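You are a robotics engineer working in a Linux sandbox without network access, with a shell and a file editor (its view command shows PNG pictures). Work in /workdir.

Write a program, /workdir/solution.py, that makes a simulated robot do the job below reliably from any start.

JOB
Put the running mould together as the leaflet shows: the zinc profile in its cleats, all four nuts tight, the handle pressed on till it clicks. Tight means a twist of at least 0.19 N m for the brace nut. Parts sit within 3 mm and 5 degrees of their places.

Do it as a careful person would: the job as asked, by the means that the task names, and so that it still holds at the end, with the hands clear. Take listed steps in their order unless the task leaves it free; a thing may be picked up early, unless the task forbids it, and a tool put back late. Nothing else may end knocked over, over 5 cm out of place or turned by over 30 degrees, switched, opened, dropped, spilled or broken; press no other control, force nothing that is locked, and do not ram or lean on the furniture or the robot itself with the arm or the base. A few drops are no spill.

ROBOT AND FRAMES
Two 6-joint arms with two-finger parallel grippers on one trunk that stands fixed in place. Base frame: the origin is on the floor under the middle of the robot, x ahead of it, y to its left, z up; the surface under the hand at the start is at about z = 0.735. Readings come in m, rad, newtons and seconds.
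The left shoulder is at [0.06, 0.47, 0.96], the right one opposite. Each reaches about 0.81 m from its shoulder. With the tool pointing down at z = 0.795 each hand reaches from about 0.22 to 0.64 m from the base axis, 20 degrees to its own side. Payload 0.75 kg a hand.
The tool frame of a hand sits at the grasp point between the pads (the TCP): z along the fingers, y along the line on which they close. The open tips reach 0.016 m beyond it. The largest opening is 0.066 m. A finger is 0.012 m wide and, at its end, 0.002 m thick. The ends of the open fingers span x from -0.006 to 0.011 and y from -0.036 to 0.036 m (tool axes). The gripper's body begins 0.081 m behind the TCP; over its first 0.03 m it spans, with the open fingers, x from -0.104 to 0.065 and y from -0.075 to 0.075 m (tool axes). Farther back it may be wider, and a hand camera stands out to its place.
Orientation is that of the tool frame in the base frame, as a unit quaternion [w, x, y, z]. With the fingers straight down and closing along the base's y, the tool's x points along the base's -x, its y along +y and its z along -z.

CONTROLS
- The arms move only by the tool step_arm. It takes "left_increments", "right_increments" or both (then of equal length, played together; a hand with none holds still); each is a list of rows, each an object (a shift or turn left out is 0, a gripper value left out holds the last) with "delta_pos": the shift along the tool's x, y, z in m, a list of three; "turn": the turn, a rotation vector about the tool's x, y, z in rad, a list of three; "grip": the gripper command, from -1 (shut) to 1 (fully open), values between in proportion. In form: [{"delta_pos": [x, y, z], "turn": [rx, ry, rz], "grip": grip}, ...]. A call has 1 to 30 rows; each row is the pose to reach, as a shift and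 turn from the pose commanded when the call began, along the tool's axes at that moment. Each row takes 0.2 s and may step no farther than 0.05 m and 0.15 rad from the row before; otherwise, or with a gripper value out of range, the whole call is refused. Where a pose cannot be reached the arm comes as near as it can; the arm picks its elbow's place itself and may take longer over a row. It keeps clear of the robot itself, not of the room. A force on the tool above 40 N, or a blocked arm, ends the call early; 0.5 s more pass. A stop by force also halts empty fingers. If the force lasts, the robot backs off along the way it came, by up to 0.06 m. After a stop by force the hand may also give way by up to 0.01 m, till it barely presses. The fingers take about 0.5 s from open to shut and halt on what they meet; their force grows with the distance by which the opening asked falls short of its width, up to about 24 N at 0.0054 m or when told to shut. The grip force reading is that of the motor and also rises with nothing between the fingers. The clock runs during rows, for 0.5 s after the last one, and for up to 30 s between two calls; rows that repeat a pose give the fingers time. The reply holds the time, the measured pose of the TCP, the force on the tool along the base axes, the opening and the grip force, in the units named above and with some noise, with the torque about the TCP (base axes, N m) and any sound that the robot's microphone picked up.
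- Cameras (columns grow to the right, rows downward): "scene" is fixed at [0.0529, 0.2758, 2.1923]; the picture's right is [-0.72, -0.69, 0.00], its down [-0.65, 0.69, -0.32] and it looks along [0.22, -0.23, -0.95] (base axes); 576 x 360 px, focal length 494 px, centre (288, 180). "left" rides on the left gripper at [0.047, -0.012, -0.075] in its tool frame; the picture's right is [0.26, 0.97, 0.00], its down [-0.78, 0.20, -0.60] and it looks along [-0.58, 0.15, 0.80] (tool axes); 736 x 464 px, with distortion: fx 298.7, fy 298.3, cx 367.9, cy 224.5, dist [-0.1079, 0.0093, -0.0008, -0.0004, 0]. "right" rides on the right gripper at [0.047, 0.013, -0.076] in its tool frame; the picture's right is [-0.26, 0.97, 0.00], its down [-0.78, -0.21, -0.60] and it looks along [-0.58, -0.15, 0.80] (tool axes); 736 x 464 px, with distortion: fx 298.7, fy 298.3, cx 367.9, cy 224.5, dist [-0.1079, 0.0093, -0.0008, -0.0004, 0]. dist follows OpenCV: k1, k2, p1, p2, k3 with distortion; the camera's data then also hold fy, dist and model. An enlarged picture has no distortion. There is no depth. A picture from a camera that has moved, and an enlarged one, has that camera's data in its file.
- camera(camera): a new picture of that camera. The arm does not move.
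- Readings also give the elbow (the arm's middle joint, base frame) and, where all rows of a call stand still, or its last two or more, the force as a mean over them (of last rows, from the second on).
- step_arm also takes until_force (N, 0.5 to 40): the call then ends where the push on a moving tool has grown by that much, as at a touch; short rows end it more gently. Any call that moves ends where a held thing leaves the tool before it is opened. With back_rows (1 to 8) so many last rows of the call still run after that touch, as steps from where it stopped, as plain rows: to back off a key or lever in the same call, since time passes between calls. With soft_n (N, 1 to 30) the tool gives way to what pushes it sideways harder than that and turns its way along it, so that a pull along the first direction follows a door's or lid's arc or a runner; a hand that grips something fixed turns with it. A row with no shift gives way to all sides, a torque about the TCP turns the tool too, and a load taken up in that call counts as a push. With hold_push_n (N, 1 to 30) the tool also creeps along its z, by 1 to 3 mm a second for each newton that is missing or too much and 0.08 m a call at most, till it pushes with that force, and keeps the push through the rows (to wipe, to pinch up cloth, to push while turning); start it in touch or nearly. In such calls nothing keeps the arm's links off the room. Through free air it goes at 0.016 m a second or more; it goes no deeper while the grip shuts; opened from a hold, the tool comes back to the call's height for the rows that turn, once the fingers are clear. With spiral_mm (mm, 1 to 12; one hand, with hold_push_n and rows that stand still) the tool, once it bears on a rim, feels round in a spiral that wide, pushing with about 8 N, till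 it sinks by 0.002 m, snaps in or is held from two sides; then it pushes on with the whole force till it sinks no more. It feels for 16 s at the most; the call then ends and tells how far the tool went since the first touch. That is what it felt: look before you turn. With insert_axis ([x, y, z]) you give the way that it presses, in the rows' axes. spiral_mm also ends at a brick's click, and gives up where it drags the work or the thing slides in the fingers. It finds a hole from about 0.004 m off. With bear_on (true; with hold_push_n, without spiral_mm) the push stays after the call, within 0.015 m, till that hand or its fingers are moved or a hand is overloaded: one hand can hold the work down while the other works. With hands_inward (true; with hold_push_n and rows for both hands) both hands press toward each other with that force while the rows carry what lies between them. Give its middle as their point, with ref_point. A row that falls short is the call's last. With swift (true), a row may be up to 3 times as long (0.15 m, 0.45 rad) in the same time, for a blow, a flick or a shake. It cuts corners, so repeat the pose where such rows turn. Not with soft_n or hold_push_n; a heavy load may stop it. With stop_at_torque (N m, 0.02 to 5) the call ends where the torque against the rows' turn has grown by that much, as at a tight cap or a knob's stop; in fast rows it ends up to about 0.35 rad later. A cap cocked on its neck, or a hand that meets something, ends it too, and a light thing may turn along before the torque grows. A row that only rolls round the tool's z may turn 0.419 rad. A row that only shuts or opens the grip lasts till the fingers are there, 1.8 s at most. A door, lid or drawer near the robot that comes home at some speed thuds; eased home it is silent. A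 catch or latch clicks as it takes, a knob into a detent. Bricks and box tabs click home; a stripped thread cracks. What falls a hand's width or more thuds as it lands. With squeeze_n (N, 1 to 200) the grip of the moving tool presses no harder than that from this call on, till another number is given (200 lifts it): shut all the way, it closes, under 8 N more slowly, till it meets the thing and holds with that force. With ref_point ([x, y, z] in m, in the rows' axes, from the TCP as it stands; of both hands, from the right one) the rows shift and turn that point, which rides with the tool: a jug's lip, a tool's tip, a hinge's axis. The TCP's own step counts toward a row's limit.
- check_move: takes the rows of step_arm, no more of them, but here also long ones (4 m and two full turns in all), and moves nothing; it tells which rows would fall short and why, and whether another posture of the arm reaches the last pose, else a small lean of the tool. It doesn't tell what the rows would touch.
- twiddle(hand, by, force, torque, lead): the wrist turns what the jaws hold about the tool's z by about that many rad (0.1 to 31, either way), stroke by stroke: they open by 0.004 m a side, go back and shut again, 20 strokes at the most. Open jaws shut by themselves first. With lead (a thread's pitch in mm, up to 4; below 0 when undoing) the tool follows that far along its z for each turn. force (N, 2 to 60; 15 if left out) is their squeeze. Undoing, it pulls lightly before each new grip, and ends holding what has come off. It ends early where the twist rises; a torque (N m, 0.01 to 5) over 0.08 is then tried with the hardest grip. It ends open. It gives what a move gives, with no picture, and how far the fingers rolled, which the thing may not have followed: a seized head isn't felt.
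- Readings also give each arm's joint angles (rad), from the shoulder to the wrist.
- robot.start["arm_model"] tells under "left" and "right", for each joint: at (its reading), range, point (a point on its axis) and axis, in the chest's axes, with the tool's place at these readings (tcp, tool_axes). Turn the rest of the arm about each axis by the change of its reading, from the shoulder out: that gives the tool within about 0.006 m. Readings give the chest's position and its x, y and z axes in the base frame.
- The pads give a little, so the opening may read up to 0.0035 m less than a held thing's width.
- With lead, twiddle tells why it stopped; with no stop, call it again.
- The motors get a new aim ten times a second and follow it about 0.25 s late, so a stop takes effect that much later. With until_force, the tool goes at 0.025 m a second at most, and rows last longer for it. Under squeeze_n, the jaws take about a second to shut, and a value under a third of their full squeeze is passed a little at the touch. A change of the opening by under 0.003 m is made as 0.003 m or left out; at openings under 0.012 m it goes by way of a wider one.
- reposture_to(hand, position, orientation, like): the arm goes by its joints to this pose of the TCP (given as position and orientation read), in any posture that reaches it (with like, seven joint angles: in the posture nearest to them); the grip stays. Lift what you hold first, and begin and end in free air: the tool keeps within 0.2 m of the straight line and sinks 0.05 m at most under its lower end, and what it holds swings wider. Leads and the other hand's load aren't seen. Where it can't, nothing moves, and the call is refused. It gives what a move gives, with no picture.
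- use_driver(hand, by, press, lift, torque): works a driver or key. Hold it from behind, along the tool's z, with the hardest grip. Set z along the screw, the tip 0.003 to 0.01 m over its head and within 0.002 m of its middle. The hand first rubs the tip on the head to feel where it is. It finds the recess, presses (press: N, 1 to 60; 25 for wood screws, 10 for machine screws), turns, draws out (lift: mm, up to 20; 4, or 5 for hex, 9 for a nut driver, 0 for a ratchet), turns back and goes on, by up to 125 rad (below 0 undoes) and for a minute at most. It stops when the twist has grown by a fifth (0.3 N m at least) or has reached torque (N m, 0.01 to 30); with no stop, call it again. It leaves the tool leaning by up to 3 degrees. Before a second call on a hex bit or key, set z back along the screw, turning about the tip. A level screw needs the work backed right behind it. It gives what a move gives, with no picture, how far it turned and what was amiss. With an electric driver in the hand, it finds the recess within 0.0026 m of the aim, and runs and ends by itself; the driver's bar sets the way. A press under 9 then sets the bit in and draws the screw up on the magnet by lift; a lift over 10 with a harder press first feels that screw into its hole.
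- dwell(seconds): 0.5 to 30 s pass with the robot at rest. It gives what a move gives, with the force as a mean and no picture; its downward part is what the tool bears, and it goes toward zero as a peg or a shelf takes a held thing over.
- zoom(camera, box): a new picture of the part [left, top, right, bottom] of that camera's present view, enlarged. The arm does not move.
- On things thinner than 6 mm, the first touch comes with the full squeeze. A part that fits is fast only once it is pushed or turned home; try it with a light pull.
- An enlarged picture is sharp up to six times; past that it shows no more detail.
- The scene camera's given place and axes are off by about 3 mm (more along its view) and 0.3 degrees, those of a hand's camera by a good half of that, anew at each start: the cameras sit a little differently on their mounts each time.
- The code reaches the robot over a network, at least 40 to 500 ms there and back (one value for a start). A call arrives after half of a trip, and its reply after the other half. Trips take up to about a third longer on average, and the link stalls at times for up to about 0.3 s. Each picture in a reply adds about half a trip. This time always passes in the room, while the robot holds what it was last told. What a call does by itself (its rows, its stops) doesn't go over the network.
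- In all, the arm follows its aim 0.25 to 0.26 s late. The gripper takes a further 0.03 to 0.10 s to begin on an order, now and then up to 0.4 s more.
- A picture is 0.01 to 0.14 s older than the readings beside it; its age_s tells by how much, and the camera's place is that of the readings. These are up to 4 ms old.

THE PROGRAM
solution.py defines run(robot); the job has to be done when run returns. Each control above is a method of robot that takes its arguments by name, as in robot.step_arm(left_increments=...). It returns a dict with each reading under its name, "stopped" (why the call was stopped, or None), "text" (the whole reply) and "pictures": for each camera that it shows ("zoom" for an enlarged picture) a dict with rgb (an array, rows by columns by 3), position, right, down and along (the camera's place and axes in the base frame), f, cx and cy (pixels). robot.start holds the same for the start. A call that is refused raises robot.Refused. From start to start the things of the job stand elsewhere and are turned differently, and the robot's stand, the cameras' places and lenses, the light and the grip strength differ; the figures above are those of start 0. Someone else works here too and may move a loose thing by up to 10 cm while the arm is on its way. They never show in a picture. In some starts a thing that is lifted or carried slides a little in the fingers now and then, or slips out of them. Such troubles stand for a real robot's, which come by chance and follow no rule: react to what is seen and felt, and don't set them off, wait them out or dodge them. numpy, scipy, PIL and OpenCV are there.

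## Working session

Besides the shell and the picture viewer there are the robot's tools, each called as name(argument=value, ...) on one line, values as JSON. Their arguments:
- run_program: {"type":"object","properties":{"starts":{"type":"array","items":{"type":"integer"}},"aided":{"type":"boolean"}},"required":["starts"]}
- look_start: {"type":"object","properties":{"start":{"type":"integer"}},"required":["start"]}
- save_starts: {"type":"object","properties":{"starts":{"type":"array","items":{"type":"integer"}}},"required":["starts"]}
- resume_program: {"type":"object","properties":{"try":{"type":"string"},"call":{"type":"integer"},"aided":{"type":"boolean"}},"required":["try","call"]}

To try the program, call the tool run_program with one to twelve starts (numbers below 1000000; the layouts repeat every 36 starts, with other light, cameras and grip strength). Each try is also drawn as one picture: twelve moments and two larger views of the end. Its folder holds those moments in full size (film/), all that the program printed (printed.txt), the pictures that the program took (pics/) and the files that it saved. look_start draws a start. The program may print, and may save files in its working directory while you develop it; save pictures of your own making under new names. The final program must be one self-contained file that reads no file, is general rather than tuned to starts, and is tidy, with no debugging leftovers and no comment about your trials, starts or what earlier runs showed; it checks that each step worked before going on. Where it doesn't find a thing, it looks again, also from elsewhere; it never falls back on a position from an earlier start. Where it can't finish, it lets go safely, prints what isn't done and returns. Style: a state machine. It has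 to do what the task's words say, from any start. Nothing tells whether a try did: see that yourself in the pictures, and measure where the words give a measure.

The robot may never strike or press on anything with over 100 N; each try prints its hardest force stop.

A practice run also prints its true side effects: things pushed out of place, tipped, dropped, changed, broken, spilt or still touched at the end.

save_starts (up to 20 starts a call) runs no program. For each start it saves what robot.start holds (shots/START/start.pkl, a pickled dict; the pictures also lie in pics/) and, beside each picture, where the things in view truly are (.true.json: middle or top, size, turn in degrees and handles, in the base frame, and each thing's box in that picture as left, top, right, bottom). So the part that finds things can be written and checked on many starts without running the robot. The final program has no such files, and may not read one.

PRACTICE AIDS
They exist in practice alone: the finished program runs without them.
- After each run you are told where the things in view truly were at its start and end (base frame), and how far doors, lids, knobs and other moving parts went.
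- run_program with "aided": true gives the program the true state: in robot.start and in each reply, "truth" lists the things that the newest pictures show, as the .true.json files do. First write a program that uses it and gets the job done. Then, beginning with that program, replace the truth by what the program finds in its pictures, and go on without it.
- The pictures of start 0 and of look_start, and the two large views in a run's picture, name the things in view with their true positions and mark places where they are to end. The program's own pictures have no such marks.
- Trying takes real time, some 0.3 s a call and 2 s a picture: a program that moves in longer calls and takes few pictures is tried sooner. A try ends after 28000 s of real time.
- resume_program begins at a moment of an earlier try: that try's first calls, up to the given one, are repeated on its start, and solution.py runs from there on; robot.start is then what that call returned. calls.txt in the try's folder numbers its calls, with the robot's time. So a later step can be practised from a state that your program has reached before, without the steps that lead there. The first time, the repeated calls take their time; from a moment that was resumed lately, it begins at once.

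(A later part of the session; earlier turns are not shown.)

```bash
cd /workdir && cat src/j_job.py
```

```text
# ---------------------------------------------------------------- the job

def kit_scene():
    scene = Scene()
    for name, kind, shape, count in (
            ('board', 'board', board_shape(), 1), ('leaflet', 'leaflet', leaflet_shape(), 1),
            ('slipper', 'slipper', slipper_shape(), 1), ('stock', 'stock', stock_shape(), 1),
            ('zinc', 'zinc', zinc_shape(), 1), ('long brace', 'brace', brace_shape(93.5), 1),
            ('short brace', 'brace', brace_shape(70.7), 1), ('pillar', 'pillar', pillar_shape(), 2),
            ('nut', 'nut', nut_shape(), 4), ('handle', 'handle', handle_shape(), 1)):
        for _ in range(count):
            scene.add(name, kind, shape)
    return scene


class Job:
    """The state machine. Each state is a method that gives the next one; a failure leads to 'recover'."""

    SETBACKS = 18
    STROKES = 22

    def __init__(self, robot):
        self.scene = kit_scene()
        self.rig = Rig(robot, self.scene)
        self.space = Space(self.rig, self.scene)
        self.eyes = Eyes(self.rig, self.scene, self.space)
        self.planner = Planner(self.rig, self.scene, self.space, self.eyes)
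        self.hands = Hands(self.rig, self.scene, self.space, self.eyes)
        self.steps, self.done = leaflet_steps(), []
        self.plan = self.fitting = None
        self.setbacks, self.failures, self.searches = 0, 0, 0
        self.eyes.lay_out_kit()

    def run(self):
        state = self.choose
        while state:
            try:
                state = state()
            except (Failed, self.rig.robot.Refused) as trouble:
                print('Setback in %s: %s' % (state.__name__, trouble))
                self.setbacks += 1
                self.failures += 1
                if self.setbacks < self.SETBACKS:
                    state = self.recover
                else:
                    state = self.give_up if self.setbacks < self.SETBACKS + 3 else self.report

    # ------------------------------------------------------------ finding the parts

    def survey(self):
        eyes, leaflet = self.eyes, self.scene.named('leaflet')
        if self.setbacks:
            self.space.park()
        for arm in self.rig.arms:
            arm.forget()
        eyes.find_board()
        pictures = eyes.survey()
        eyes.slide_to_fit(leaflet, pictures, eyes.board.world @ shift((0.26, 0, -9 * MM)), 0.12, 15 * DEG)
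        for part in self.planner.loose():
            if not part.held and not any((self.scene.fit(picture, part) or 0) >= SEEN for picture in pictures):
                part.lose()
        unseen = eyes.search(pictures)
        for _ in range(6):
            if eyes.missing() and len(unseen):
                crowded = np.argmax([np.sum(norm(unseen - point) < 0.04) for point in unseen[::10]])
                point = unseen[::10][crowded]
                unseen = unseen[norm(unseen - point) > 0.08]
                eyes.search(eyes.look_around(point, 0.25, ((10, 40), (35, -30))))
        return self.choose

    def search(self):
        """Looks for what is missing: first around where it was last, then everywhere, from new sides each time."""
        eyes = self.eyes
        self.searches += 1
        for part in eyes.missing():
            if not part.known and part.local[2, 3] > 0:
                point = np.r_[part.centre[:2], BOARD_TOP]
                eyes.search(eyes.look_around(point, 0.33, ((15, 25), (35, -35), (35, 70))))
        if eyes.missing():
            eyes.search(eyes.survey(40 * (-1) ** self.searches * self.searches ** 0.5))
        return self.choose

    # ------------------------------------------------------------ moving the parts

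    def choose(self):
        planner, fitting = self.planner, self.fitting
        if not planner.board.known:
            return self.survey
        if not self.steps:
            return self.inspect
        if fitting and not fitting.part.step and planner.slipper.known:
            return self.check
        missing, step = self.eyes.missing(), self.steps[0]
        needed = not planner.slipper.known or not (fitting or any(part.name == step.part for part in planner.loose()))
        if missing and self.searches < (3 if needed else 1):
            return self.search
        if needed:
            print('Not found: the %s' % (step.part if planner.slipper.known else 'slipper'))
            return self.give_up
        if self.failures >= 3:
            planner.barred.append((step, planner.slipper.place))
            self.failures = 0
        held = next((arm.load for arm in self.rig.arms if arm.load), None)
        self.plan = planner.onward(held, self.steps) if held else planner.next_move(self.steps, bool(fitting))
        if not self.plan:
            print('There is no way to get on with %s' % step.name)
            return self.give_up
        if self.plan is FASTEN:
            return self.tighten if step.part == 'nut' else self.press
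        if held:
            return self.fit if self.plan.purpose == 'fit' else self.set_down
        return self.slide if self.plan.purpose == 'slide' else self.pick

    def pick(self):
        plan = self.plan
        self.space.park(but=plan.arm)
        self.hands.pick(plan)
        self.plan = (self.planner.fitting(plan.part, self.steps[0]) if plan.purpose == 'fit' else
                     self.planner.carriage(plan.part, plan.goal[None], 0.025, 'ferry'))
        if not self.plan:
            raise Failed('the %s sits badly in the fingers' % plan.part.name)
        return self.fit if plan.purpose == 'fit' else self.set_down

    def set_down(self):
        self.space.park(but=self.plan.arm)
        if self.plan.purpose == 'back':
            fitting = Fitting(self.hands, self.plan, ZINC_BACK)
            fitting.approach()
            fitting.insert()
            fitting.release()
            fitting.rest()
        else:
            self.hands.set_down(self.plan)
        return self.choose

    def slide(self):
        self.space.park(but=self.plan.arm)
        self.hands.slide(self.plan)
        return self.choose

    def fit(self):
        self.space.park(but=self.plan.arm)
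        fitting = Fitting(self.hands, self.plan, self.steps[0])
        fitting.approach()
        self.fitting = fitting
        fitting.insert()
        fitting.release()
        return self.check

    # ------------------------------------------------------------ making sure, and making fast

    def check(self):
        """Makes sure that the part has come to rest on its seat."""
        fitting, step = self.fitting, self.steps[0]
        height = fitting.rest()
        if height is None:
            self.fitting = None
            raise Failed('the %s is not on its seat' % step.part)
        fitting.part.step = step
        return self.choose if step.part in ('nut', 'handle') or height > 2 * MM else self.tick

    def tighten(self):
        nut = self.fitting.part
        arm, T, hold = self.planner.upright(nut.centre + 0.0115 * Z, 0.04, [], steadied=True)
        self.space.park(but=arm)
        tightening = Tightening(self.fitting, arm)
        tightening.start(T, hold)
        if not any(tightening.stroke() for _ in range(self.STROKES)):
            raise Failed('the nut does not run down')
        self.hands.let_go(arm, 0.035)
        tightening.observe()
        if hold:
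            self.hands.let_go(hold.arm)
        if self.fitting.turned < tightening.LEAST_RUN:
            raise Failed('the nut binds above the brace')
        return self.tick

    def press(self):
        fitting, part = self.fitting, self.fitting.part
        point = np.array(PRESS_POINTS[part.kind]) * MM
        arm, T, _ = self.planner.upright(carry(part.world, point) + TIPS[2] * Z, 0, self.space.obstacles([part]))

        def touching():
            return pose(T[:3, :3], carry(part.world, point) - T[:3, :3] @ TIPS)

        self.space.park(but=arm)
        self.hands.hover(arm, touching(), 0.035, 0)
        fitting.arm, fitting.spotter = arm, self.eyes.watch_from_side(arm, fitting.mouth, [arm.joints_for(T)])
        fitting.shake_mould(2)
        self.hands.check_mould([fitting.spotter, arm])
        self.hands.press(arm, touching, (15, 22, 30) if part.kind == 'handle' else (8,))
        arm.grip(OPEN)
        height = fitting.rest()
        if height is None or height > 2 * MM or (part.kind == 'handle' and not fitting.clicked):
            raise Failed('the %s is not pressed home' % part.name)
        return self.tick

    def tick(self):
        print('Done: %s' % self.steps[0].name)
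        self.done.append(self.fitting)
        self.steps, self.fitting = self.steps[1:], None
        self.failures = self.searches = 0
        return self.choose

    def inspect(self):
        """A last look at the whole mould from several sides."""
        slipper = self.planner.slipper
        slipper.loosen(2 * FLAT)
        for fitting in self.done:
            fitting.part.loosen(sigmas(0.7, 0.5))
        point = carry(slipper.world, np.array([0, -60, 60]) * MM)
        looks = [self.eyes.look(arm) for arm in self.eyes.views(point, 0.25, ((50, 15), (35, -40), (35, 60)))]
        for fitting in (fitting for fitting in self.done if fitting.part.kind in ('zinc', 'nut', 'handle')):
            seen = any((shares.get(fitting.part) or 0) > SURE for _, shares in looks)
            if (not seen and fitting.rest() is None) or norm(fitting.misses()).max() > 3 * MM:
                print('Not confirmed in the last look: %s' % fitting.step.name)
        self.space.park()
        return self.report

    # ------------------------------------------------------------ when something has gone wrong

    def free_hands(self):
        """Lets go of all that is not being carried, and lifts the hands that are down among the parts."""
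        for arm in self.rig.arms:
            if not arm.load and arm.width < OPEN - 13 * MM:
                arm.grip(arm.width + 13 * MM)
            if arm.tool[2, 3] < BOARD_TOP + 0.16:
                arm.rise(0.05)

    def recover(self):
        fitting = self.fitting
        if fitting and fitting.part.held and fitting.height() < fitting.step.lead - fitting.step.bite:
            fitting.release()
        self.free_hands()
        self.searches = 0
        if fitting:
            fitting.part.step = None
            self.fitting = None if fitting.part.held else fitting
        return self.choose

    def give_up(self):
        """Sets down what is still in the hands, and takes them out of the way."""
        self.free_hands()
        for arm in self.rig.arms:
            if arm.load:
                self.plan = self.planner.put_away(arm.load, self.steps)
                if self.plan:
                    self.set_down()
        self.space.park()
        return self.report

    def report(self):
        for step in self.steps:
            print('Not done: %s' % step.name)
        if not self.steps:
            print('The running mould is together.')


def run(robot):
    Job(robot).run()
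```

```bash
cd /workdir && cat src/h_plans.py
```

```text
# ---------------------------------------------------------------- the leaflet

class Step:
    """A step of the leaflet, in mm: the part's keys go down onto anchors, which lie on other parts.

    The part first meets its seat 'lead' above it, is safely in 'bite' lower, and is let go 'stop' above it.
    It comes down 'bias' to the side, along the seat's x, where a wall is to guide it in.
    """

    def __init__(self, name, part, keys, anchors, lead, bite=4, stop=0, bias=0):
        self.name, self.part, self.keys = name, part, np.array(keys) * MM
        self.bases, self.anchors = [base for base, *_ in anchors], np.array([point for _, *point in anchors]) * MM
        self.lead, self.bite, self.stop, self.bias = np.array([lead, bite, stop, bias]) * MM
        self.turns = np.arange(0, 360, 15 if len(keys) == 1 else 180 if 'brace' in part else 360) * DEG

    def seats(self, scene, mould=None):
        """The poses that the part may end in, as things stand or for one or many other poses of the mould."""
        frames = [scene.named(base).world if mould is None else mould for base in self.bases]
        anchors = np.array([carry(frame, point) for frame, point in zip(frames, self.anchors)])
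        turn = bearing_of(anchors[-1] - anchors[0]) - bearing_of(self.keys[-1] - self.keys[0])
        turns = spin(Z, np.add.outer(turn, self.turns))
        return shift(anchors.mean(0))[..., None, :, :] @ turns @ shift(-self.keys.mean(0))


ZINC_KEYS = [(0, 60, 0), (0, -60, 0)]
ZINC_BACK = Step('the zinc profile in its stand', 'zinc', ZINC_KEYS,
                 [('board', 4.4, -235.7, 0), ('board', 4.4, -355.7, 0)], 18, stop=4)


def leaflet_steps():
    studs = {'far': ('slipper', 100, 0), 'near': ('slipper', -100, 0),
             'middle': ('stock', 0, -100), 'end': ('stock', 0, -158)}
    middle = [(0, 0, 0)]
    steps = [Step('the stock in the slipper\'s groove', 'stock', [(0, 26, 13), (0, -26, 13)],
                  [('slipper', 0, 26, 13), ('slipper', 0, -26, 13)], 10),
             Step('the zinc profile in its cleats', 'zinc', ZINC_KEYS,
                  [('stock', -10.6, -40, 4), ('stock', -10.6, -160, 4)], 80, bite=7, stop=18, bias=-1.2)]
    steps += [Step('a pillar on the %s stud' % name, 'pillar', middle, [studs[name] + (23.6,)], 82)
              for name in ('far', 'near')]
    steps += [Step('the %s on its studs' % name, name, [(half, 0, 0), (-half, 0, 0)],
                   [studs[end] + (84.3,) for end in ends], 21.3)
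              for name, half, ends in (('long brace', 93.5, ('near', 'end')), ('short brace', 70.7, ('far', 'middle')))]
    steps += [Step('a tight nut on the %s stud' % name, 'nut', middle, [place + (94.3,)], 11.3, bite=3, stop=6.3)
              for name, place in studs.items()]
    return steps + [Step('the handle pressed on its peg', 'handle', middle, [('stock', 0, 5.5, 85.2)], 10.8, 3, stop=3.5)]


# ---------------------------------------------------------------- grasps and plans

# For each kind of part: its width between the pads, and the points that they may close on, the best first.
HOLDS = {'slipper': (50, [(55, 0, 12), (-55, 0, 12), (70, 0, 12), (-70, 0, 12)]),
         'stock': (18, [(0, -64, 70), (0, -76, 72), (0, -88, 74)]),
         'zinc': (2, [(0, -17, 73), (0, 17, 73), (0, -25, 73), (0, 25, 73)]),
         'brace': (22.4, [(0, 0, 7), (15, 0, 7), (-15, 0, 7)]),
         'pillar': (22, [(0, 0, 46), (0, 0, 15), (0, 0, 30.5)]),
         'nut': (25.5, [(0, 0, 10.5)]),
         'handle': (30.7, [(0, 0, 30)])}
DRAG_HOLDS = {'stock': (18, [(0, 26, 72)]), 'slipper': (50, [(-113, 0, 13)])}
STEADY_HOLDS = [('stock', (18, [(0, 28, 66)])), ('stock', (25.7, [(-3.85, -166.5, 55)])),
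                ('slipper', DRAG_HOLDS['slipper'])]
TWISTING_HAND = lathe([(0, 120), (400, 120)], 'black', sides=16, backdrop=True)
PRESS_POINTS = {'stock': (0, -20, 84), 'zinc': (0, 20, 79), 'brace': (0, 0, 10), 'pillar': (7, 0, 61),
                'handle': (0, 0, 41)}
RIGHTS_ITSELF = {'nut': 20 * DEG, 'pillar': 6 * DEG, 'handle': 9 * DEG}
LYING = {'nut': 90 * DEG, 'pillar': 90 * DEG, 'handle': 81 * DEG}
PADS = np.array([(2.5, 0, 9), (2.5, 0, 12.5), (6, 0, 13)]) * MM  # the last is for a nut that is hard to get at
LEEWAY = 8 * MM
MOULD = np.array([(x, y, z) for z in (0, 111) for x, y in
                  ((-125, -25), (-125, 25), (-17, 42), (17, 42), (125, 25), (125, -25), (17, -182), (-17, -182))]) * MM
# The costs of passing a part from hand to hand, of twisting with no hand to steady the mould, and of the impossible.
RELAY, UNSTEADY, HOPELESS = 3.5, 15, 50
Plan = namedtuple('Plan', 'cost arm part grasp width goal index purpose')
FASTEN = Plan(0, None, None, None, 0, None, 0, 'fasten')


def span(part, hold=None):
    return (hold or HOLDS[part.kind])[0] * MM


def grasps(part, steepest=np.pi, hold=None):
    """Poses of the tool in the part's frame that close level, and the cost of each."""
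    points, up = np.array((hold or HOLDS[part.kind])[1]) * MM, part.world[2, :3]
    if not part.round:
        bearings = np.array([90, -90] if part.kind in ('stock', 'zinc') else [0, 180]) * DEG
    elif abs(up[2]) > np.cos(10 * DEG):
        bearings = np.arange(0, 360, 15) * DEG
    else:
        bearings = bearing_of(up) + np.array([0, 180]) * DEG
    pitches = np.arange(-180, 180, 7.5) * DEG
    pads = range(3 if part.kind == 'nut' and len(bearings) == 2 else 2)
    point, pad, bearing, pitch = combinations(range(len(points)), pads, bearings, pitches[np.abs(pitches) <= steepest])
    G = shift(points[point.astype(int)]) @ attitude(bearing, pitch) @ shift(-PADS[pad.astype(int)])
    downward = G[:, :3, 2] @ up < -0.2
    return G[downward], (0.1 * point + 0.15 * pad ** 3)[downward]


def distinct(G, cost, features, most):
    """The cheapest grasp for each set of features, the cheapest first."""
    order = np.argsort(cost)
    order = order[np.sort(np.unique(features[order].round(3), axis=0, return_index=True)[1])[:most]]
    return G[order], cost[order]


def envelope(places):
    """A body that holds the finished mould at all these places."""
    return [Solid(carry(np.array(places), MOULD).reshape(-1, 3) / MM, 'wood', True)], pose()


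def cheapest(plans):
    return min(filter(None, plans), key=lambda plan: plan.cost, default=None)


class Planner:
    """Chooses where the mould stands, what is moved next, by which arm and in which grasp."""

    def __init__(self, rig, scene, space, eyes):
        self.rig, self.scene, self.space, self.eyes = rig, scene, space, eyes
        self.board, self.slipper, self.stock = (scene.named(name) for name in ('board', 'slipper', 'stock'))
        self.barred, self.holding = [], {}

    def loose(self):
        return [part for part in self.scene.parts if part.known and part.kind in HOLDS and not part.step]

    def battens(self):
        return self.board.solids[2:], self.board.world

    def on_board(self, points, overhang):
        return np.all(np.abs(carry(inv(self.board.world), points)[..., :2]) < BOARD_HALF + overhang, (-1, -2))

    # ------------------------------------------------------------ one move

    @staticmethod
    def strain(arm, T, rise):
        """The cost of working at these poses of the tool and up to rise above them; infinite beyond reach."""
        low = arm.joints_for(T)
        high = arm.joints_for(shift(rise * Z) @ T, low)
        margin, slant = np.minimum(arm.margin(low), arm.margin(high)), angle_between(T[..., :3, 2], -Z)
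        cost = 2 * np.maximum(0.2 - margin, 0) + 2.5 * np.maximum(1.25 - high[..., 2], 0) ** 2 + slant + slant ** 2
        return np.where(margin > (-0.03 if arm.load else 0.03), cost, np.inf)

    def ease(self, arm, points, tilts=(0, 15, 30, 42)):
        """The strain of reaching out to these points with each of the tilts."""
        T = shift(points) @ attitude(bearing_of(points - arm.shoulder), np.array(tilts)[:, None] * DEG)
        return self.strain(arm, T, 0.025)

    def squeeze(self, arm, T, width, obstacles):
        """The cost of the room that the hand has at these poses of the tool; infinite if there is too little."""
        room = self.space.room(arm, arm.joints_for(T), width, obstacles, far=0.012)
        return np.where(room > (-1.5 if arm.load else 1.2) * MM, 120 * np.maximum(5 * MM - room, 0), np.inf)

    def picks(self, arm, part, obstacles, hold=None):
        """The grasps by which the arm holds the part or can pick it up, and their costs."""
        if part.held or arm.load:
            count = int(arm.load is part)
            return inv(part.local)[None][:count], np.zeros(count)
        G, cost = grasps(part, hold=hold)
        cost = cost + self.strain(arm, part.world @ G, 0.035) + part.fumbled * self.scene.random.uniform(size=len(G))
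        some = np.argsort(cost)[:min(np.isfinite(cost).sum(), 400)]
        G, cost = G[some], cost[some]
        cost += self.squeeze(arm, part.world @ G, min(span(part, hold) + 2 * LEEWAY, OPEN), obstacles)
        return G[np.isfinite(cost)], cost[np.isfinite(cost)]

    def pickable(self, part, obstacles, slant=np.pi):
        """Whether a hand can pick the part up in a grasp that is within this slant of the part's own vertical."""
        arms = sorted(self.rig.arms, key=lambda arm: norm(part.centre - arm.shoulder))
        return any(np.any(-self.picks(arm, part, obstacles)[0][:, 2, 2] >= np.cos(slant)) for arm in arms)

    def inward(self, points):
        """The level directions from these points to the nearer shoulder."""
        shoulders = np.where(points[..., 1:2] > 0, self.rig.left.shoulder, self.rig.right.shoulder)
        return unit((shoulders - points) * (1, 1, 0))

    def landing(self, arm, part, G, cost, goals, rise, purpose, obstacles):
        """The best of the goals for the part, together with the best of the grasps, or None."""
        T = goals @ G[:, None]
        cost = cost + self.strain(arm, T, rise)
        order = np.argsort(cost, axis=None)[:min(np.isfinite(cost).sum(), 1500)]
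        best = None
        for first in range(0, len(order), 30):
            rows, columns = np.unravel_index(order[first:first + 30], cost.shape)
            if best and cost[rows[0], columns[0]] > best.cost - 0.05:
                break
            total = cost[rows, columns] + self.squeeze(arm, T[rows, columns], span(part) + 10 * MM, obstacles)
            k = total.argmin()
            if total[k] < (best.cost if best else np.inf):
                best = Plan(total[k], arm, part, G[rows[k]], span(part), goals[columns[k]], columns[k], purpose)
        return best

    def carriage(self, part, goals, rise, purpose, ghosts=()):
        """The best plan that takes the part to one of the goals in one go, or None. Ghosts are obstacles to come."""
        sliding, plans = purpose == 'slide', []
        along = [self.slipper] + self.slipper.riders if sliding else [part]
        for arm in self.rig.arms:
            G, cost = self.picks(arm, part, self.space.obstacles() + list(ghosts), DRAG_HOLDS[part.kind] if sliding else None)
            if len(G):
                plans.append(self.landing(arm, part, G, cost[:, None], goals, rise, purpose, self.space.obstacles(along)))
        return cheapest(plans)

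    def fitting(self, part, step, mould=None, ghosts=()):
        """The best plan that takes the part straight to its seat."""
        goals = shift(step.stop * Z) @ step.seats(self.scene, mould)
        return self.carriage(part, goals, step.lead - step.stop + 0.01, 'fit', ghosts)

    def upright(self, point, width, obstacles, steadied=False):
        """The best arm and pose for a tool that points straight down at the point, and a hold for the other hand."""
        T = shift(point) @ attitude(np.arange(0, 360, 15) * DEG, 0)
        choices = []
        for arm in self.rig.arms:
            cost = self.strain(arm, T, 0.012)
            some = np.isfinite(cost)
            cost[some] += self.squeeze(arm, T[some], width, obstacles)
            cost += 0.02 * np.abs(np.nan_to_num(arm.joints_for(T)[:, 5]))
            q = arm.joints_for(T[cost.argmin()])
            hold = self.steadying(self.rig.other(arm), point, q) if steadied and some.any() else None
            choices.append((cost.min() + (0.2 * hold.cost if hold else UNSTEADY), arm, T[cost.argmin()], hold))
        cost, *best = min(choices, key=lambda choice: choice[0])
        if np.isinf(cost):
            raise Failed('no hand reaches there from above')
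        return best

    def steadying(self, arm, point, other_q):
        """The arm's best plan for holding the mould while the other hand twists above the point, or None."""
        obstacles, plans = self.space.obstacles() + [([TWISTING_HAND], shift(point))], []
        for name, hold in STEADY_HOLDS:
            part = self.scene.named(name)
            G, cost = self.picks(arm, part, obstacles, hold)
            if len(G):
                T = part.world @ G
                q = arm.joints_for(T)
                cost += 5 * (hand_room(T, span(part, hold), self.space.obstacles([part])) < 2 * MM)
                cost += 50 * np.maximum(arm.sign * (T[:, 1, 3] - point[1]), 0)
                for rise in (0, 0.06):
                    cost[self.space.apart(arm, np.array([self.space.raised(arm, one, rise) for one in q]), other_q) < 0.03] = np.inf
                if np.isfinite(cost).any():
                    plans.append(Plan(cost.min(), arm, part, G[cost.argmin()], span(part, hold), None, 0, 'hold'))
        return cheapest(plans)

    # ------------------------------------------------------------ where the mould stands

    def steady_effort(self, arm, step, places):
        """The least strain of holding the mould at each of these places while the other hand tightens the step's nut."""
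        if step not in self.holding:
            bodies = [(self.scene.named(other.part).solids, other.seats(self.scene, pose())[0]) for other in leaflet_steps()[:-1]]
            bodies += [self.slipper.solids, pose()], ([TWISTING_HAND], step.seats(self.scene, pose())[0])
            sets = [(grasps(self.scene.named(name), 76 * DEG, hold)[0], hold[0] * MM) for name, hold in STEADY_HOLDS]
            self.holding[step] = np.concatenate([G[hand_room(G, min(width + 2 * LEEWAY, OPEN), bodies) > 3.5 * MM]
                                                 for G, width in sets])
        T = places @ self.holding[step][:, None]
        return np.where(gaps(carry(T, CAMERA_CASE.corners), [TRUNK]) > 7 * MM, self.strain(arm, T, 0.05), np.inf).min(0)

    def effort(self, step, places):
        """The least strain of doing the step with the mould at each of these places."""
        part, seats = self.scene.named(step.part), step.seats(self.scene, places)
        efforts = [np.full(len(places), HOPELESS if part.known or part.round else 0)]
        for arm in self.rig.arms:
            if part.round:
                cost = self.ease(arm, seats[:, 0, :3, 3] + (part.corners[:, 2].max() + step.stop) * Z, [0])[0]
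                if part.kind == 'nut':
                    cost += np.minimum(0.2 * self.steady_effort(self.rig.other(arm), step, places), UNSTEADY)
                efforts.append(cost)
                continue
            G, cost = self.picks(arm, part, self.space.obstacles([other for other in self.loose() if other.round]))
            if part.kind == 'brace':
                relayed = grasps(part, 31 * DEG)[0]
                G, cost = np.concatenate([G, relayed]), np.r_[cost, np.full(len(relayed), RELAY)]
            if len(G):
                G, cost = distinct(G, cost, G[:, :3, :3].reshape(-1, 9), 40)
                efforts.append((cost + self.strain(arm, seats[:, :, None] @ G, step.lead + 0.01)).min((1, 2)))
        tried = [norm(places[:, :3, 3] - place) < 0.03 for other, place in self.barred if other is step]
        return np.min(efforts, 0) + 10 * sum(tried)

    def stations(self, steps, immovable):
        """Where the mould is to stand for each of the steps, so that all are in easy reach with few moves.

        The bare slipper can be lifted to any place; once the stock is in, the mould is only slid along the board.
        """
        bare, here = not self.stock.step, carry(inv(self.board.world), self.slipper.place)
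        x, y = combinations(np.r_[here[0], np.arange(-0.083, 0.04, 0.02) if bare else []],
                            np.r_[here[1], np.arange(-0.2, 0.225, 0.015)])
        places = pose((self.board if bare else self.slipper).world[:3, :3], carry(self.board.world, np.c_[x, y, 0 * x]))
        places[0] = self.slipper.world
        loose = [part for part in self.loose() if part is not self.slipper and not part.held]
        fixed = [self.battens()] + [part.body for part in loose if not part.round or part in immovable]

        def room(points):
            return gaps(carry(inv(places), points), [envelope([pose()])])

        free = room(np.concatenate([carry(T, skin(solids, 25)) for solids, T in fixed])) > (9 if bare else 4) * MM
        free &= self.on_board(carry(places, MOULD), 0.03 if bare else 0.06)
        free &= gaps(carry(places, MOULD), [TRUNK]) > (0.02 if bare else 0.01)
        crowding = np.where(free, sum(0.5 * (room(part.centre[None]) < 0.025) for part in loose if part.round), np.inf)

        def moves(part, hold):
            G = grasps(part, 46 * DEG, hold)[0]
            G = G[G[:, 1, 2] < 0.2][::2]
            strains = np.concatenate([self.strain(arm, places @ G[:, None], 0.035) for arm in self.rig.arms])
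            return crowding + 0.5 * np.min([np.add.outer(strain, strain) for strain in strains], 0)

        stretch = np.sum(~free[1:] & (x[:, None] == x[1:]) & (y[:, None] > y[1:]) & (y[1:] != y[0]), 1)
        possible = (x[:, None] == x) & (stretch[:, None] == stretch) & (np.abs(y[:, None] - y) > 0.012)
        slides = np.where(possible, 2 + moves(self.stock, DRAG_HOLDS['stock']), np.inf)
        np.fill_diagonal(slides, 0)
        slides = np.array([(row[:, None] + slides).min(0) for row in slides])
        value, choices = np.zeros(len(places)), []
        for step in reversed(steps):
            transit = slides
            if step.part == 'stock':
                transit = 0.5 + 2 * self.slipper.ferried + moves(self.slipper, (50, HOLDS['slipper'][1][:2]))
                np.fill_diagonal(transit, crowding)
            total = transit + value + self.effort(step, places)
            value, choices = total.min(1), [total.argmin(1)] + choices
        return [places[k] for k in itertools.accumulate(choices, lambda k, choice: choice[k], initial=0)][1:]

    # ------------------------------------------------------------ setting parts down on the way

    def ferry(self, part, uses, keep_off):
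        """A plan that stands the part on a free spot from which it can be fitted, or at least picked up again.

        The uses are the steps that it may serve for, each with the pose that the mould will then have.
        """
        ghosts = [envelope([mould for _, mould in uses])]
        bodies = [self.battens(), *keep_off] + self.space.obstacles([part, self.board])
        spots = combinations(np.arange(-0.16, 0.17, 0.02), np.arange(-0.43, 0.44, 0.02), [0]).T
        spots = carry(self.board.world, spots)
        spots = spots[gaps(spots[:, None] + 5 * MM * Z, bodies) > 0.035]
        if part.world[2, 2] > 0.98 and not part.held:
            spots = spots[norm(spots - part.place) > 0.04]
        reach = {arm: self.ease(arm, spots + 0.02 * Z) for arm in self.rig.arms}
        seats = np.array([step.seats(self.scene, mould)[0, :3, 3] + (step.lead + 0.02) * Z for step, mould in uses])
        onward = np.min([(reach[arm][:, :, None] + self.ease(arm, seats)[:, None]).min(0) for arm in self.rig.arms], 0)
        onward = np.minimum(onward, 6).mean(1) + 2 * (1 - gaps(spots[:, None], ghosts + keep_off[1:], far=0.12) / 0.12)
        picks = {arm: self.picks(arm, part, self.space.obstacles()) for arm in self.rig.arms}
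        start, fallback = (part.parent, part.local), None
        for _ in range(6):
            plan = cheapest(self.staging(arm, part, *picks[arm], spots, onward, reach[arm].min(0), bodies)
                            for arm in self.rig.arms)
            if plan is None:
                break
            part.parent, part.local = None, self.eyes.settled(part, plan.goal)
            direct = any(self.fitting(part, step, mould, ghosts) for step, mould in uses)
            if not direct and not fallback and self.pickable(part, self.space.obstacles() + ghosts, 50 * DEG):
                fallback = plan
            part.parent, part.local = start
            if direct:
                return plan
            onward[norm((spots - carry(plan.goal, part.middle))[:, :2]) < 0.05] = np.inf
        return fallback

    def staging(self, arm, part, G, cost, spots, onward, reach, bodies):
        """The arm's best plan for setting the part down on one of the spots.

        A round part is to stand upright or, failing that, to lie with its top towards the robot.
        """
        some = np.argsort(onward + reach)[:np.isfinite(onward + reach).sum()]
        if not len(G) or not len(some):
            return None
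        count = 10 if part.round else 60
        some = np.r_[some[:count], some[count::len(some) // 12 + 1]]
        G, cost = distinct(G, cost, np.c_[G[:, 2], np.abs(G[:, 2, 0])], 40)
        up, tilts = part.world[2, :3], [0]
        if part.round and up[2] < np.cos(10 * DEG):
            tilts = np.r_[np.array([0, 0.5, 1]) * RIGHTS_ITSELF[part.kind], LYING[part.kind]]
        spot, turn, tilt = combinations(some, np.arange(0, 360, 20) * DEG, tilts)
        spot = spot.astype(int)
        goals = shift(spots[spot]) @ spin(Z, turn) @ spin(unit(np.cross(up, Z) + 1e-9 * X), tilt) @ shift(-part.middle)
        goals = self.eyes.rested(part, goals)
        points = carry(goals, skin(part.solids, 20))
        clear = (gaps(points, bodies) > 0.015) & self.on_board(points, 0 if part.round else 0.02)
        awkward = np.where(tilt < 1, 1.5 * tilt, RELAY + angle_between(goals[:, :3, 2], self.inward(spots[spot])))
        cost = cost[:, None] + (onward[spot] + awkward)[clear]
        return self.landing(arm, part, G, cost, goals[clear], 0.025, 'ferry', self.space.obstacles([part]))

    # ------------------------------------------------------------ what comes next

    def next_move(self, steps, seated):
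        """The plan for getting on with the first of these steps, whose part may be on its seat already, or None."""
        for part in self.loose():
            if part.kind == 'pillar' and part.world[:3, 2] @ self.inward(part.centre) < -0.2 and abs(part.world[2, 2]) < 0.2:
                part.local = part.local @ shift(2 * part.middle) @ spin(X, np.pi)  # either end may be its top
        immovable = []
        for _ in range(5):
            if sum(step is steps[0] for step, _ in self.barred) > 4:
                break
            uses = list(zip(steps, self.stations(steps, immovable)))
            station, stuck = uses[0][1], len(immovable)
            moved = np.any(station != self.slipper.world)
            plan = self.make_room(uses, immovable) if moved or not self.stock.step else None
            if not plan and len(immovable) > stuck:
                continue
            plan = plan or (self.move_mould(uses) if moved else FASTEN if seated else self.advance(uses))
            if plan:
                return plan
            self.barred.append((steps[0], station[:3, 3]))
        return None

    def onward(self, part, steps):
        """A plan for a part that is in the hand already: to its seat if it can go there, or else out of the hand."""
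        barred = any(step is steps[0] and norm(place - self.slipper.place) < 0.01 for step, place in self.barred)
        plan = self.fitting(part, steps[0]) if part.name == steps[0].part and not (barred or part.askew) else None
        return plan or self.put_away(part, steps)

    def put_away(self, part, steps):
        if part.kind == 'zinc':
            plan = self.fitting(part, ZINC_BACK)
            return plan and plan._replace(purpose='back')
        if part is self.slipper:
            x, y = combinations(np.arange(-0.05, 0.02, 0.02), np.arange(-0.1, 0.16, 0.02))
            return self.lift_slipper(self.board.world @ shift(np.c_[x, y, 0 * x]))
        return self.shelve(part, [(step, self.slipper.world) for step in steps])

    def sweep(self, uses):
        return envelope([mould for _, mould in uses] + ([self.slipper.world] if self.stock.step else []))

    def shelve(self, part, uses, apart_from=()):
        """A plan that sets the part down where the mould will leave it alone."""
        own = [use for use in uses if use[0].part == part.name]
        if part.ferried >= 4 and not part.held:
            return None
        return self.ferry(part, own[:1] if own[0] is uses[0] else own, [self.sweep(uses), *apart_from])

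    def make_room(self, uses, immovable):
        """A plan for a small part that lies in the mould's way, or that the mould would put out of reach."""
        for part in self.loose():
            if part.round and part not in immovable:
                ghost = envelope([mould for step, mould in uses if step.part == part.name])
                in_the_way = gaps(carry(part.world, part.corners)[None], [self.sweep(uses)])[0] < 8 * MM
                near = gaps(part.centre[None, None], [ghost], far=0.2)[0] < 0.15
                if in_the_way or (near and not self.pickable(part, self.space.obstacles() + [ghost])):
                    plan = self.shelve(part, uses)
                    if plan:
                        return plan
                    if in_the_way:
                        immovable.append(part)
        return None

    def unblock(self, parts, attempt, uses):
        """The plan that the attempt gives for one of the parts, or one that takes away a small part that hinders it."""
        plan = cheapest(attempt(part) for part in parts)
        for part, other in itertools.product(parts, self.loose()):
            if not plan and other.round and other not in parts and norm(other.centre - part.centre) < part.radius + 0.19:
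                other.known = False
                hinders = attempt(part)
                other.known = True
                plan = hinders and self.shelve(other, uses, [part.body])
        return plan

    def lift_slipper(self, goals):
        clear = gaps(carry(goals, skin(self.slipper.solids, 15)), self.space.obstacles([self.board, self.slipper])) > 6 * MM
        return self.carriage(self.slipper, goals[clear], 0.025, 'ferry')

    def move_mould(self, uses):
        """A plan that takes the mould to its next station or, if no hand can do that in one go, part of the way."""
        station, bare = uses[0][1], not self.stock.step
        way = station[:3, 3] - self.slipper.place

        def attempt(part, short=np.zeros(3)):
            if bare:
                return self.lift_slipper(shift([-short]) @ station)
            return self.carriage(part, shift([way - short]) @ part.world, 0.025, 'slide')

        part = self.slipper if bare else self.stock
        plan = self.unblock([part], attempt, uses)
        for short in sorted(way * combinations((0, 0.3, 0.6) if bare else [0], (0, 0.25, 0.5, 0.7), [0]).T, key=norm)[1:]:
            if not plan and norm(way - short) > 0.04 and not (bare and self.slipper.ferried > 2):
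                plan = attempt(part, short)
        return plan or (bare and self.drag_slipper(way @ part.world[:3, 0]))

    def drag_slipper(self, length):
        """A plan that drags the bare slipper lengthwise by its end, for where no hand can lift it."""
        slipper = self.slipper
        way = slipper.world @ shift(np.outer(np.linspace(0, length, 6), X))
        room = gaps(carry(way, skin(slipper.solids, 15)), self.space.obstacles([self.board, slipper]))
        return abs(length) > 0.015 and room[1:].min() > 4 * MM and self.carriage(slipper, way[-1:], 0.025, 'slide')

    def advance(self, uses):
        """A plan that fits the next part; or brings it nearer; or takes away what keeps the hand from it."""
        step = uses[0][0]
        parts = [part for part in self.loose() if part.name == step.part]

        def attempt(part):
            return self.fitting(part, step) or (part.kind not in ('stock', 'zinc') and self.shelve(part, uses))

        return cheapest(self.fitting(part, step) for part in parts) or self.unblock(parts, attempt, uses)
```

```bash
cd /workdir && cat src/i_hands.py
```

```text
# ---------------------------------------------------------------- picking and placing

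SLIP = sigmas((1, 0.1, 1), (0.15, 1.5, 0.15))  # what a part may do between the pads
PITCH = 1 * MM
TIPS = np.array([2.75, 0, 16]) * MM


class Hands:
    """Picks parts up and puts them down, watching them all the way."""

    def __init__(self, rig, scene, space, eyes):
        self.rig, self.scene, self.space, self.eyes = rig, scene, space, eyes
        self.board, self.slipper = scene.named('board'), scene.named('slipper')

    def hover(self, arm, T, rise, width=None, roll=None):
        q = arm.joints_for(T)
        if arm.margin(q) < -0.1:
            raise Failed('out of the %s hand\'s reach' % arm.side)
        self.space.travel(arm, self.space.raised(arm, q if roll is None else np.r_[q[:5], roll], rise), width)
        arm.sync()

    def above(self, arm, T, height):
        """Takes the tool to a height above pose T, or as high as it reaches."""
        goals = shift(np.outer(np.linspace(height, 0, 10), Z)) @ T
        arm.glide(goals[np.argmax(arm.margin(arm.joints_for(goals, arm.q)) > -0.05)])

    def check_lying(self, arm, part):
        """Looks at a part that lies below the hand. It is lost if neither picture shows it there."""
        part.loosen(FLAT)
        for point in (None, part.centre):
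            if self.eyes.sees(self.eyes.look(arm, point, part.radius + 0.015), part, FLAT):
                return
        part.lose()
        raise Failed('the %s is not where it was' % part.name)

    def check_mould(self, arms):
        """Looks at the mould with one hand after the other. It is lost if it fails to show where it is in view."""
        verdicts = []
        for arm in filter(None, arms):
            verdicts.append(self.eyes.sees(self.eyes.look(arm), self.slipper, FLAT))
            if verdicts[-1]:
                return
        if False in verdicts:
            self.slipper.lose()
            raise Failed('the slipper is not where it was')

    def check_held(self, arm, look, shaken=1.0):
        """Whether the look shows the held part, wherever it has slipped to."""
        return self.eyes.sees(look, arm.load, max(shaken, 1) * SLIP, PADS[0])

    def close_on(self, plan, root):
        """Shuts the fingers on a part in the planned grasp. The root is the part itself, or what it stands on."""
        arm, part, grasp = plan.arm, plan.part, plan.grasp
        self.hover(arm, part.world @ grasp, 0.06, min(plan.width + 2 * LEEWAY + 4 * MM, OPEN))
        expected = part.world
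        self.check_lying(arm, root)
        self.above(arm, part.world @ grasp, 0.027)
        self.check_lying(arm, root)
        strayed = offset(expected, part.world)
        if norm(strayed[:3]) > 6 * MM or norm(strayed[3:]) > 10 * DEG:
            raise Failed('the %s has moved' % part.name)
        arm.glide(shift(3 * MM * Z) @ part.world @ grasp)
        arm.settle(part.world @ grasp, PADS[0], 0.8 * MM, 5)
        arm.grip(0)
        if not max(plan.width - 4.5 * MM, 0.5 * MM) < arm.width < plan.width + 2 * MM:
            root.loosen(4 * FLAT)
            part.fumbled += 1
            if part.round:
                part.lose()
            raise Failed('the fingers did not get hold of the %s' % part.name)

    def pick(self, plan):
        arm, part = plan.arm, plan.part
        self.close_on(plan, part)
        self.take(arm, part)
        arm.rise(0.045)
        part.loosen(2 * SLIP, PADS[0])
        self.check_held(arm, self.eyes.look(arm))

    @staticmethod
    def take(arm, part):
        """Ties the part to the hand, whose pads have centred and squared it."""
        local, normal = inv(arm.tool) @ part.world, Z if part.round else X if part.kind in ('stock', 'zinc') else Y
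        across = local[:3, :3] @ normal
        squared = unit(across * (X + Z if part.round else Y))
        local = shift(PADS[0]) @ pose(rotation(np.cross(across, squared))) @ shift(-PADS[0]) @ local
        nearest = carry(inv(local), PADS[0]) * (Z if part.round else 1 - normal)
        part.attach(arm.hand, shift(-carry(local, nearest)[1] * Y) @ local, sigmas((0.5, 0.6, 0.5), 0.4))
        part.loosen(SLIP, PADS[0])
        arm.load_width = arm.width

    @staticmethod
    def let_go(arm, rise=0.06):
        arm.grip(min(arm.width + 13 * MM, OPEN))
        arm.rise(rise)

    def set_down(self, plan):
        arm, part = plan.arm, plan.part

        def tool_for(height):
            return shift(height * Z) @ self.eyes.rested(part, plan.goal) @ inv(part.local)

        self.hover(arm, tool_for(0), 0.06)
        part.loosen(2 * SLIP, PADS[0])
        self.check_held(arm, self.eyes.look(arm))
        self.above(arm, tool_for(0), 0.02)
        arm.glide(tool_for(6 * MM))
        part.loosen(SLIP, PADS[0])
        self.check_held(arm, self.eyes.look(arm))
        arm.settle(tool_for(3 * MM), PADS[0], 1.5 * MM, 3)
        arm.glide(tool_for(-1.5 * MM))
        part.move_to(self.board, self.eyes.settled(part, part.world), sigmas((2.5, 2.5, 0.2), (0.2, 0.2, 1.5)))
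        part.ferried += 1
        self.let_go(arm, 0.045)
        self.check_lying(arm, part)

    def slide(self, plan):
        """Slides the mould along the board by one of its parts."""
        arm, part, slipper = plan.arm, plan.part, self.slipper
        goal = plan.goal[:3, 3]
        self.close_on(plan, slipper)
        hold, attitude_ = inv(arm.tool) @ slipper.world, arm.tool[:3, :3]
        for _ in range(20):
            rest = (goal - part.place) * (1, 1, 0)
            if norm(rest) < 4 * MM:
                return self.let_go(arm)
            leg = rest * min(1, 0.03 / norm(rest))
            arm.glide(pose(attitude_, (part.world @ plan.grasp)[:3, 3] + leg), until_force=20)
            slipper.move_to(self.board, self.eyes.settled(slipper, arm.tool @ hold), 2.5 * FLAT)
            if not self.eyes.sees(self.eyes.look(arm), slipper, FLAT) or not arm.synced:
                break
            hold = inv(arm.tool) @ slipper.world
        raise Failed('the mould does not slide to its place')

    def press(self, arm, T, forces):
        """Presses with the shut fingertips, with one force after the other till something clicks.

        T is the pose of the tool, as a function, at which they just touch.
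        """
        self.above(arm, T(), 0.012)
        self.eyes.look(arm)
        arm.glide(shift(4 * MM * Z) @ T())
        arm.settle(shift(2.5 * MM * Z) @ T(), TIPS, 0.8 * MM, 5)
        clicks = self.rig.clicks
        for force in forces:
            if self.rig.clicks == clicks:
                arm.send([arm.aim] * 15, hold_push_n=force)
        arm.lose_aim()
        arm.rise(0.07)


class Fitting:
    """Brings a held part onto its seat in small steps, while the other hand's camera watches from the side."""

    def __init__(self, hands, plan, step):
        self.hands, self.eyes, self.step = hands, hands.eyes, step
        self.arm, self.part, self.index, self.spotter = plan.arm, plan.part, plan.index, None
        self.base, self.clicks = hands.scene.named(step.bases[0]), hands.rig.clicks
        self.turned = self.doubts = 0

    @property
    def clicked(self):
        return self.hands.rig.clicks > self.clicks

    @property
    def home(self):
        return self.step.seats(self.hands.scene)[self.index]

    @property
    def mouth(self):
        return carry(self.home, self.step.keys.mean(0)) + self.step.lead * Z

    @property
    def point(self):
        return carry(self.part.local, self.step.keys.mean(0))

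    def misses(self):
        """Where the part's keys are, from where they are to end."""
        return carry(self.part.world, self.step.keys) - carry(self.home, self.step.keys)

    def height(self):
        return self.misses()[:, 2].max()

    def tool_for(self, height, aside=(0, 0)):
        return self.home @ shift((*aside, height)) @ inv(self.part.local)

    def shake_mould(self, shaken):
        self.hands.slipper.loosen(shaken * 0.5 * FLAT)
        for part in self.hands.slipper.riders:
            if part.kind != 'nut':
                part.loosen(min(shaken, 1) * sigmas(0.15, 0.2 if part.kind == 'stock' else 0.1))

    def watch(self, shaken=1.0):
        """Looks anew at the part and its seat, both of which may have given way."""
        part, radius = self.part, norm(self.step.keys - self.step.keys.mean(0)).max() + 0.03
        part.loosen(shaken * SLIP, PADS[0])
        self.shake_mould(shaken)
        looks = [self.eyes.look(self.spotter, self.mouth, radius)] if self.spotter else []
        looks.append(self.eyes.look(self.arm))
        self.hands.check_held(self.arm, looks[-1])
        self.doubts = 0 if any((shares.get(part) or 0) > SURE for _, shares in looks) else self.doubts + 1
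        if self.doubts > 2:
            part.askew = part.round
            raise Failed('the %s is not in the fingers as it should be' % part.name)

    def approach(self):
        """Brings the part over its seat, and makes sure that the mould is where it is thought to be."""
        self.hands.hover(self.arm, self.tool_for(self.step.lead), 0.03)
        self.shake_mould(2)
        self.part.loosen(2 * SLIP, PADS[0])
        working = [self.arm.joints_for(self.tool_for(height), self.arm.q) for height in (0, self.step.lead)]
        self.spotter = self.eyes.watch_from_side(self.arm, self.mouth, np.nan_to_num(working))
        self.hands.check_mould([self.spotter, self.arm])
        self.watch()

    def line_up(self):
        lead, bias = self.step.lead, np.array([self.step.bias, 0])
        self.arm.glide(self.tool_for(lead + 8 * MM, bias))
        self.watch(0.3)
        for _ in range(3):
            self.arm.settle(self.tool_for(lead + 3.5 * MM, bias), self.point, 0.5 * MM, 6)
            self.watch(0.1)
            if norm(self.misses()[:, :2] - self.home[:2, :2] @ bias).max() < 0.8 * MM:
                break

    def enter(self):
        """Steps down until the keys are in. Where they rest on a rim, it feels around, and towards a guiding wall."""
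        arm, lead, bias, stuck = self.arm, self.step.lead, np.array([self.step.bias, 0]), 0
        for _ in range(24):
            before = self.height()
            aside = bias if before > lead - 1.2 * MM else -bias * (0.8 + 0.3 * stuck)
            aside = aside + 0.45 * MM * np.sqrt(max(stuck - 1, 0)) * spin(Z, 2.4 * stuck)[:2, 0]
            arm.edge(self.tool_for(self.misses()[:, 2].mean() - 2.2 * MM, aside), self.point, before > lead + 3 * MM)
            self.watch(0.5)
            if self.height() < lead - self.step.bite:
                return True
            stuck += before - self.height() < 0.6 * MM and before < lead + 1.5 * MM and arm.force[2] > TOUCH
            if stuck > 6 or np.ptp(self.misses()[:, 2]) > 5 * MM or arm.force[2] > OVERLOAD:
                break
        return False

    def lower(self):
        for _ in range(8):
            if self.height() < self.step.stop + 1.8 * MM:
                return True
            self.arm.glide(self.tool_for(max(self.height() - 0.025, self.step.stop - 1.5 * MM)))
            self.watch()
        return False

    def insert(self):
        for _ in range(4):
            self.line_up()
            if self.enter():
                self.lower()
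                return
        raise Failed('the %s does not go in' % self.part.name)

    def seat(self, spread):
        """Takes the part to be on its seat; a nut as far above it as it has not been turned down yet."""
        height = max(self.step.stop - PITCH * self.turned / (2 * np.pi), 0.3 * MM) if self.part.kind == 'nut' else 0
        self.part.move_to(self.base, shift(height * Z) @ self.home, spread)

    def release(self):
        self.seat(sigmas(0.5, 0.5))
        self.hands.let_go(self.arm)

    def shows_seated(self, arms):
        """Whether enlarged pictures from all these hands, and of a round part two at least, show the part on its seat."""
        part, step, pictures = self.part, self.step, []
        for arm in filter(None, arms):
            part.known = False
            self.eyes.look(arm)
            pictures.append(self.eyes.look(arm, carry(self.home, part.middle), part.radius + 0.02)[0].pin(self.base))
            self.seat(sigmas(0.5, 0.5))
        best = (SURE, None)
        for height in np.unique([0, step.stop, step.lead - step.bite]):
            part.move_to(self.base, shift(height * Z) @ self.home, sigmas((0.7, 0.7, 3), 1))
            shares = [share for picture in pictures if (share := self.hands.scene.fit(picture, part)) is not None]
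            if len(shares) > part.round and norm(self.misses()[:, :2]).max() < 3 * MM:
                best = max(best, (min(shares), part.world), key=lambda entry: entry[0])
            if best[0] > 0.8:
                break
        if best[1] is not None:
            part.move_to(self.base, best[1], sigmas(0.3, 0.3))
        return best[1] is not None

    def rest(self):
        """Looks for the part on its seat, if need be from new sides. Gives how high above it the part is, or None."""
        self.shake_mould(2)
        self.hands.check_mould([self.spotter, self.arm])
        sides = (self.eyes.views(self.mouth, 0.22, angles) for angles in (((45, 30), (55, -30)), ((30, 70), (30, -70))))
        if not self.shows_seated([self.spotter, self.arm]) and not any(self.shows_seated(arms) for arms in sides):
            self.part.lose()
            return None
        if self.part.kind == 'nut':
            self.seat(sigmas(0.2, 0.1))
        return self.height()


class Tightening:
    """Runs a nut down its stud with strokes of the last joint, and feels when it is tight."""

    STROKE = 2.6
    GRIP = np.array([0.7, 0, 9]) * MM
    FREE_RUN, LEAST_RUN = 35.5, 30  # rad that a nut can be turned fast, and that it takes at least to come down
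    DRAG, FIRM, ENOUGH, TIGHT = 0.04, 0.09, 0.215, 0.27  # N m: the joint's own friction, and twists beyond that

    def __init__(self, fitting, arm):
        self.fitting, self.hands, self.eyes = fitting, fitting.hands, fitting.eyes
        self.nut, self.arm, self.spotter, self.steadied = fitting.part, arm, None, False
        self.twists, self.firm_for, self.escapes = [], 0, 0

    def grip_pose(self):
        """The pose of the upright tool on the nut, rolled as it is now."""
        T = self.arm.tool
        T = nudged(T, np.r_[0, 0, 0, np.cross(T[:3, 2], -Z)])
        return shift(carry(self.nut.world, HOLDS['nut'][1][0] * np.array(MM)) - carry(T, self.GRIP)) @ T

    def roll(self, angle, **options):
        """Turns the last joint to an angle, counted the way that tightens."""
        arm = self.arm
        angles = np.linspace(arm.aim[5], arm.sign * angle, int(abs(arm.sign * angle - arm.aim[5]) / 0.4) + 2)[1:]
        for part in np.array_split(angles, len(angles) // 8 + 1):
            aims = [np.r_[arm.aim[:5], q] for q in [*part, part[-1], part[-1]]]
            if arm.send(aims, **options)['stopped']:
                break

    def turn(self, by, **options):
        """Turns the nut on, to the end of the stroke at most. Gives whether the fingers can go on with it."""
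        arm, before = self.arm, self.arm.q[5]
        self.roll(min(arm.sign * arm.aim[5] + by, self.STROKE), **options)
        self.fitting.turned += arm.sign * (arm.q[5] - before)
        escaped = arm.width < span(self.nut) - 5 * MM
        self.escapes += escaped
        return arm.synced and not escaped and arm.sign * arm.aim[5] < self.STROKE - 0.03

    def start(self, T, hold):
        """Brings the hand over the nut. The other hand holds the mould, or else watches it."""
        arm, hands = self.arm, self.hands
        hands.hover(arm, T, 0.035, 0.04, -arm.sign * self.STROKE)
        if hold:
            hands.close_on(hold, hands.slipper)
        rolled = [np.r_[arm.joints_for(T)[:5], angle] for angle in np.linspace(-2.6, 2.6, 7)]
        self.spotter = hold.arm if hold else self.eyes.watch_from_side(arm, self.nut.centre, rolled)
        self.steadied = bool(hold)

    def observe(self):
        """Looks anew at the nut and at the mould, which may have turned with it."""
        self.fitting.shake_mould(2)
        self.fitting.seat(sigmas((0.25, 0.25, 0.1), 0.05))
        pivot = carry(inv(self.hands.board.world), self.nut.place)
        self.hands.slipper.loosen(sigmas(0, (0, 0, 1 if self.steadied else 3)), pivot)
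        if self.spotter:
            self.eyes.look(self.spotter, *([self.nut.centre, 0.05] if self.steadied else []))
        self.hands.check_mould([self.arm, self.spotter])

    def is_tight(self):
        """Whether three readings in a row have shown twist to spare, or just enough where the pads keep slipping."""
        twists = np.array([self.DRAG] * 3 + self.twists)
        twists -= np.median(twists[twists < self.DRAG + 0.07])
        peak = np.median([twists[2:], twists[1:-1], twists[:-2]], 0).max()
        return peak > (self.ENOUGH if self.firm_for > 0.8 or self.escapes > 1 else self.TIGHT)

    def snug(self):
        """Turns on in small steps until the nut is tight or the stroke ends."""
        going = True
        while going and not self.is_tight():
            if self.firm_for > 2.4 or self.escapes > 3:
                raise Failed('the nut does not get tight')
            firm = bool(self.twists) and self.twists[-1] > self.DRAG + self.FIRM
            going = self.turn(0.08 if firm else 0.2)
            self.firm_for += 0.08 * firm
            self.twists.append(self.arm.moment[2])
            if firm and going and not self.steadied:
                self.observe()

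    def stroke(self):
        """One stroke. Gives True once the nut is tight."""
        arm = self.arm
        self.observe()
        if arm.tool[2, 3] - self.grip_pose()[2, 3] > 6 * MM:
            self.hands.above(arm, self.grip_pose(), 0.015)
            arm.glide(shift(3 * MM * Z) @ self.grip_pose())
        arm.settle(self.grip_pose(), self.GRIP, 0.6 * MM, 6)
        arm.grip(0)
        if abs(arm.width - span(self.nut)) > 4 * MM:
            raise Failed('the fingers did not get hold of the nut')
        free = 0 if self.twists else self.FREE_RUN - self.fitting.turned
        if free <= 0 or self.turn(free, stop_at_torque=0.17):
            self.snug()
        if self.is_tight():
            return True
        arm.grip(0.04)
        if not arm.synced:
            self.twists.append(self.DRAG)
            arm.rise(0.03)
            arm.sync()
        self.roll(-self.STROKE)
        return False
```

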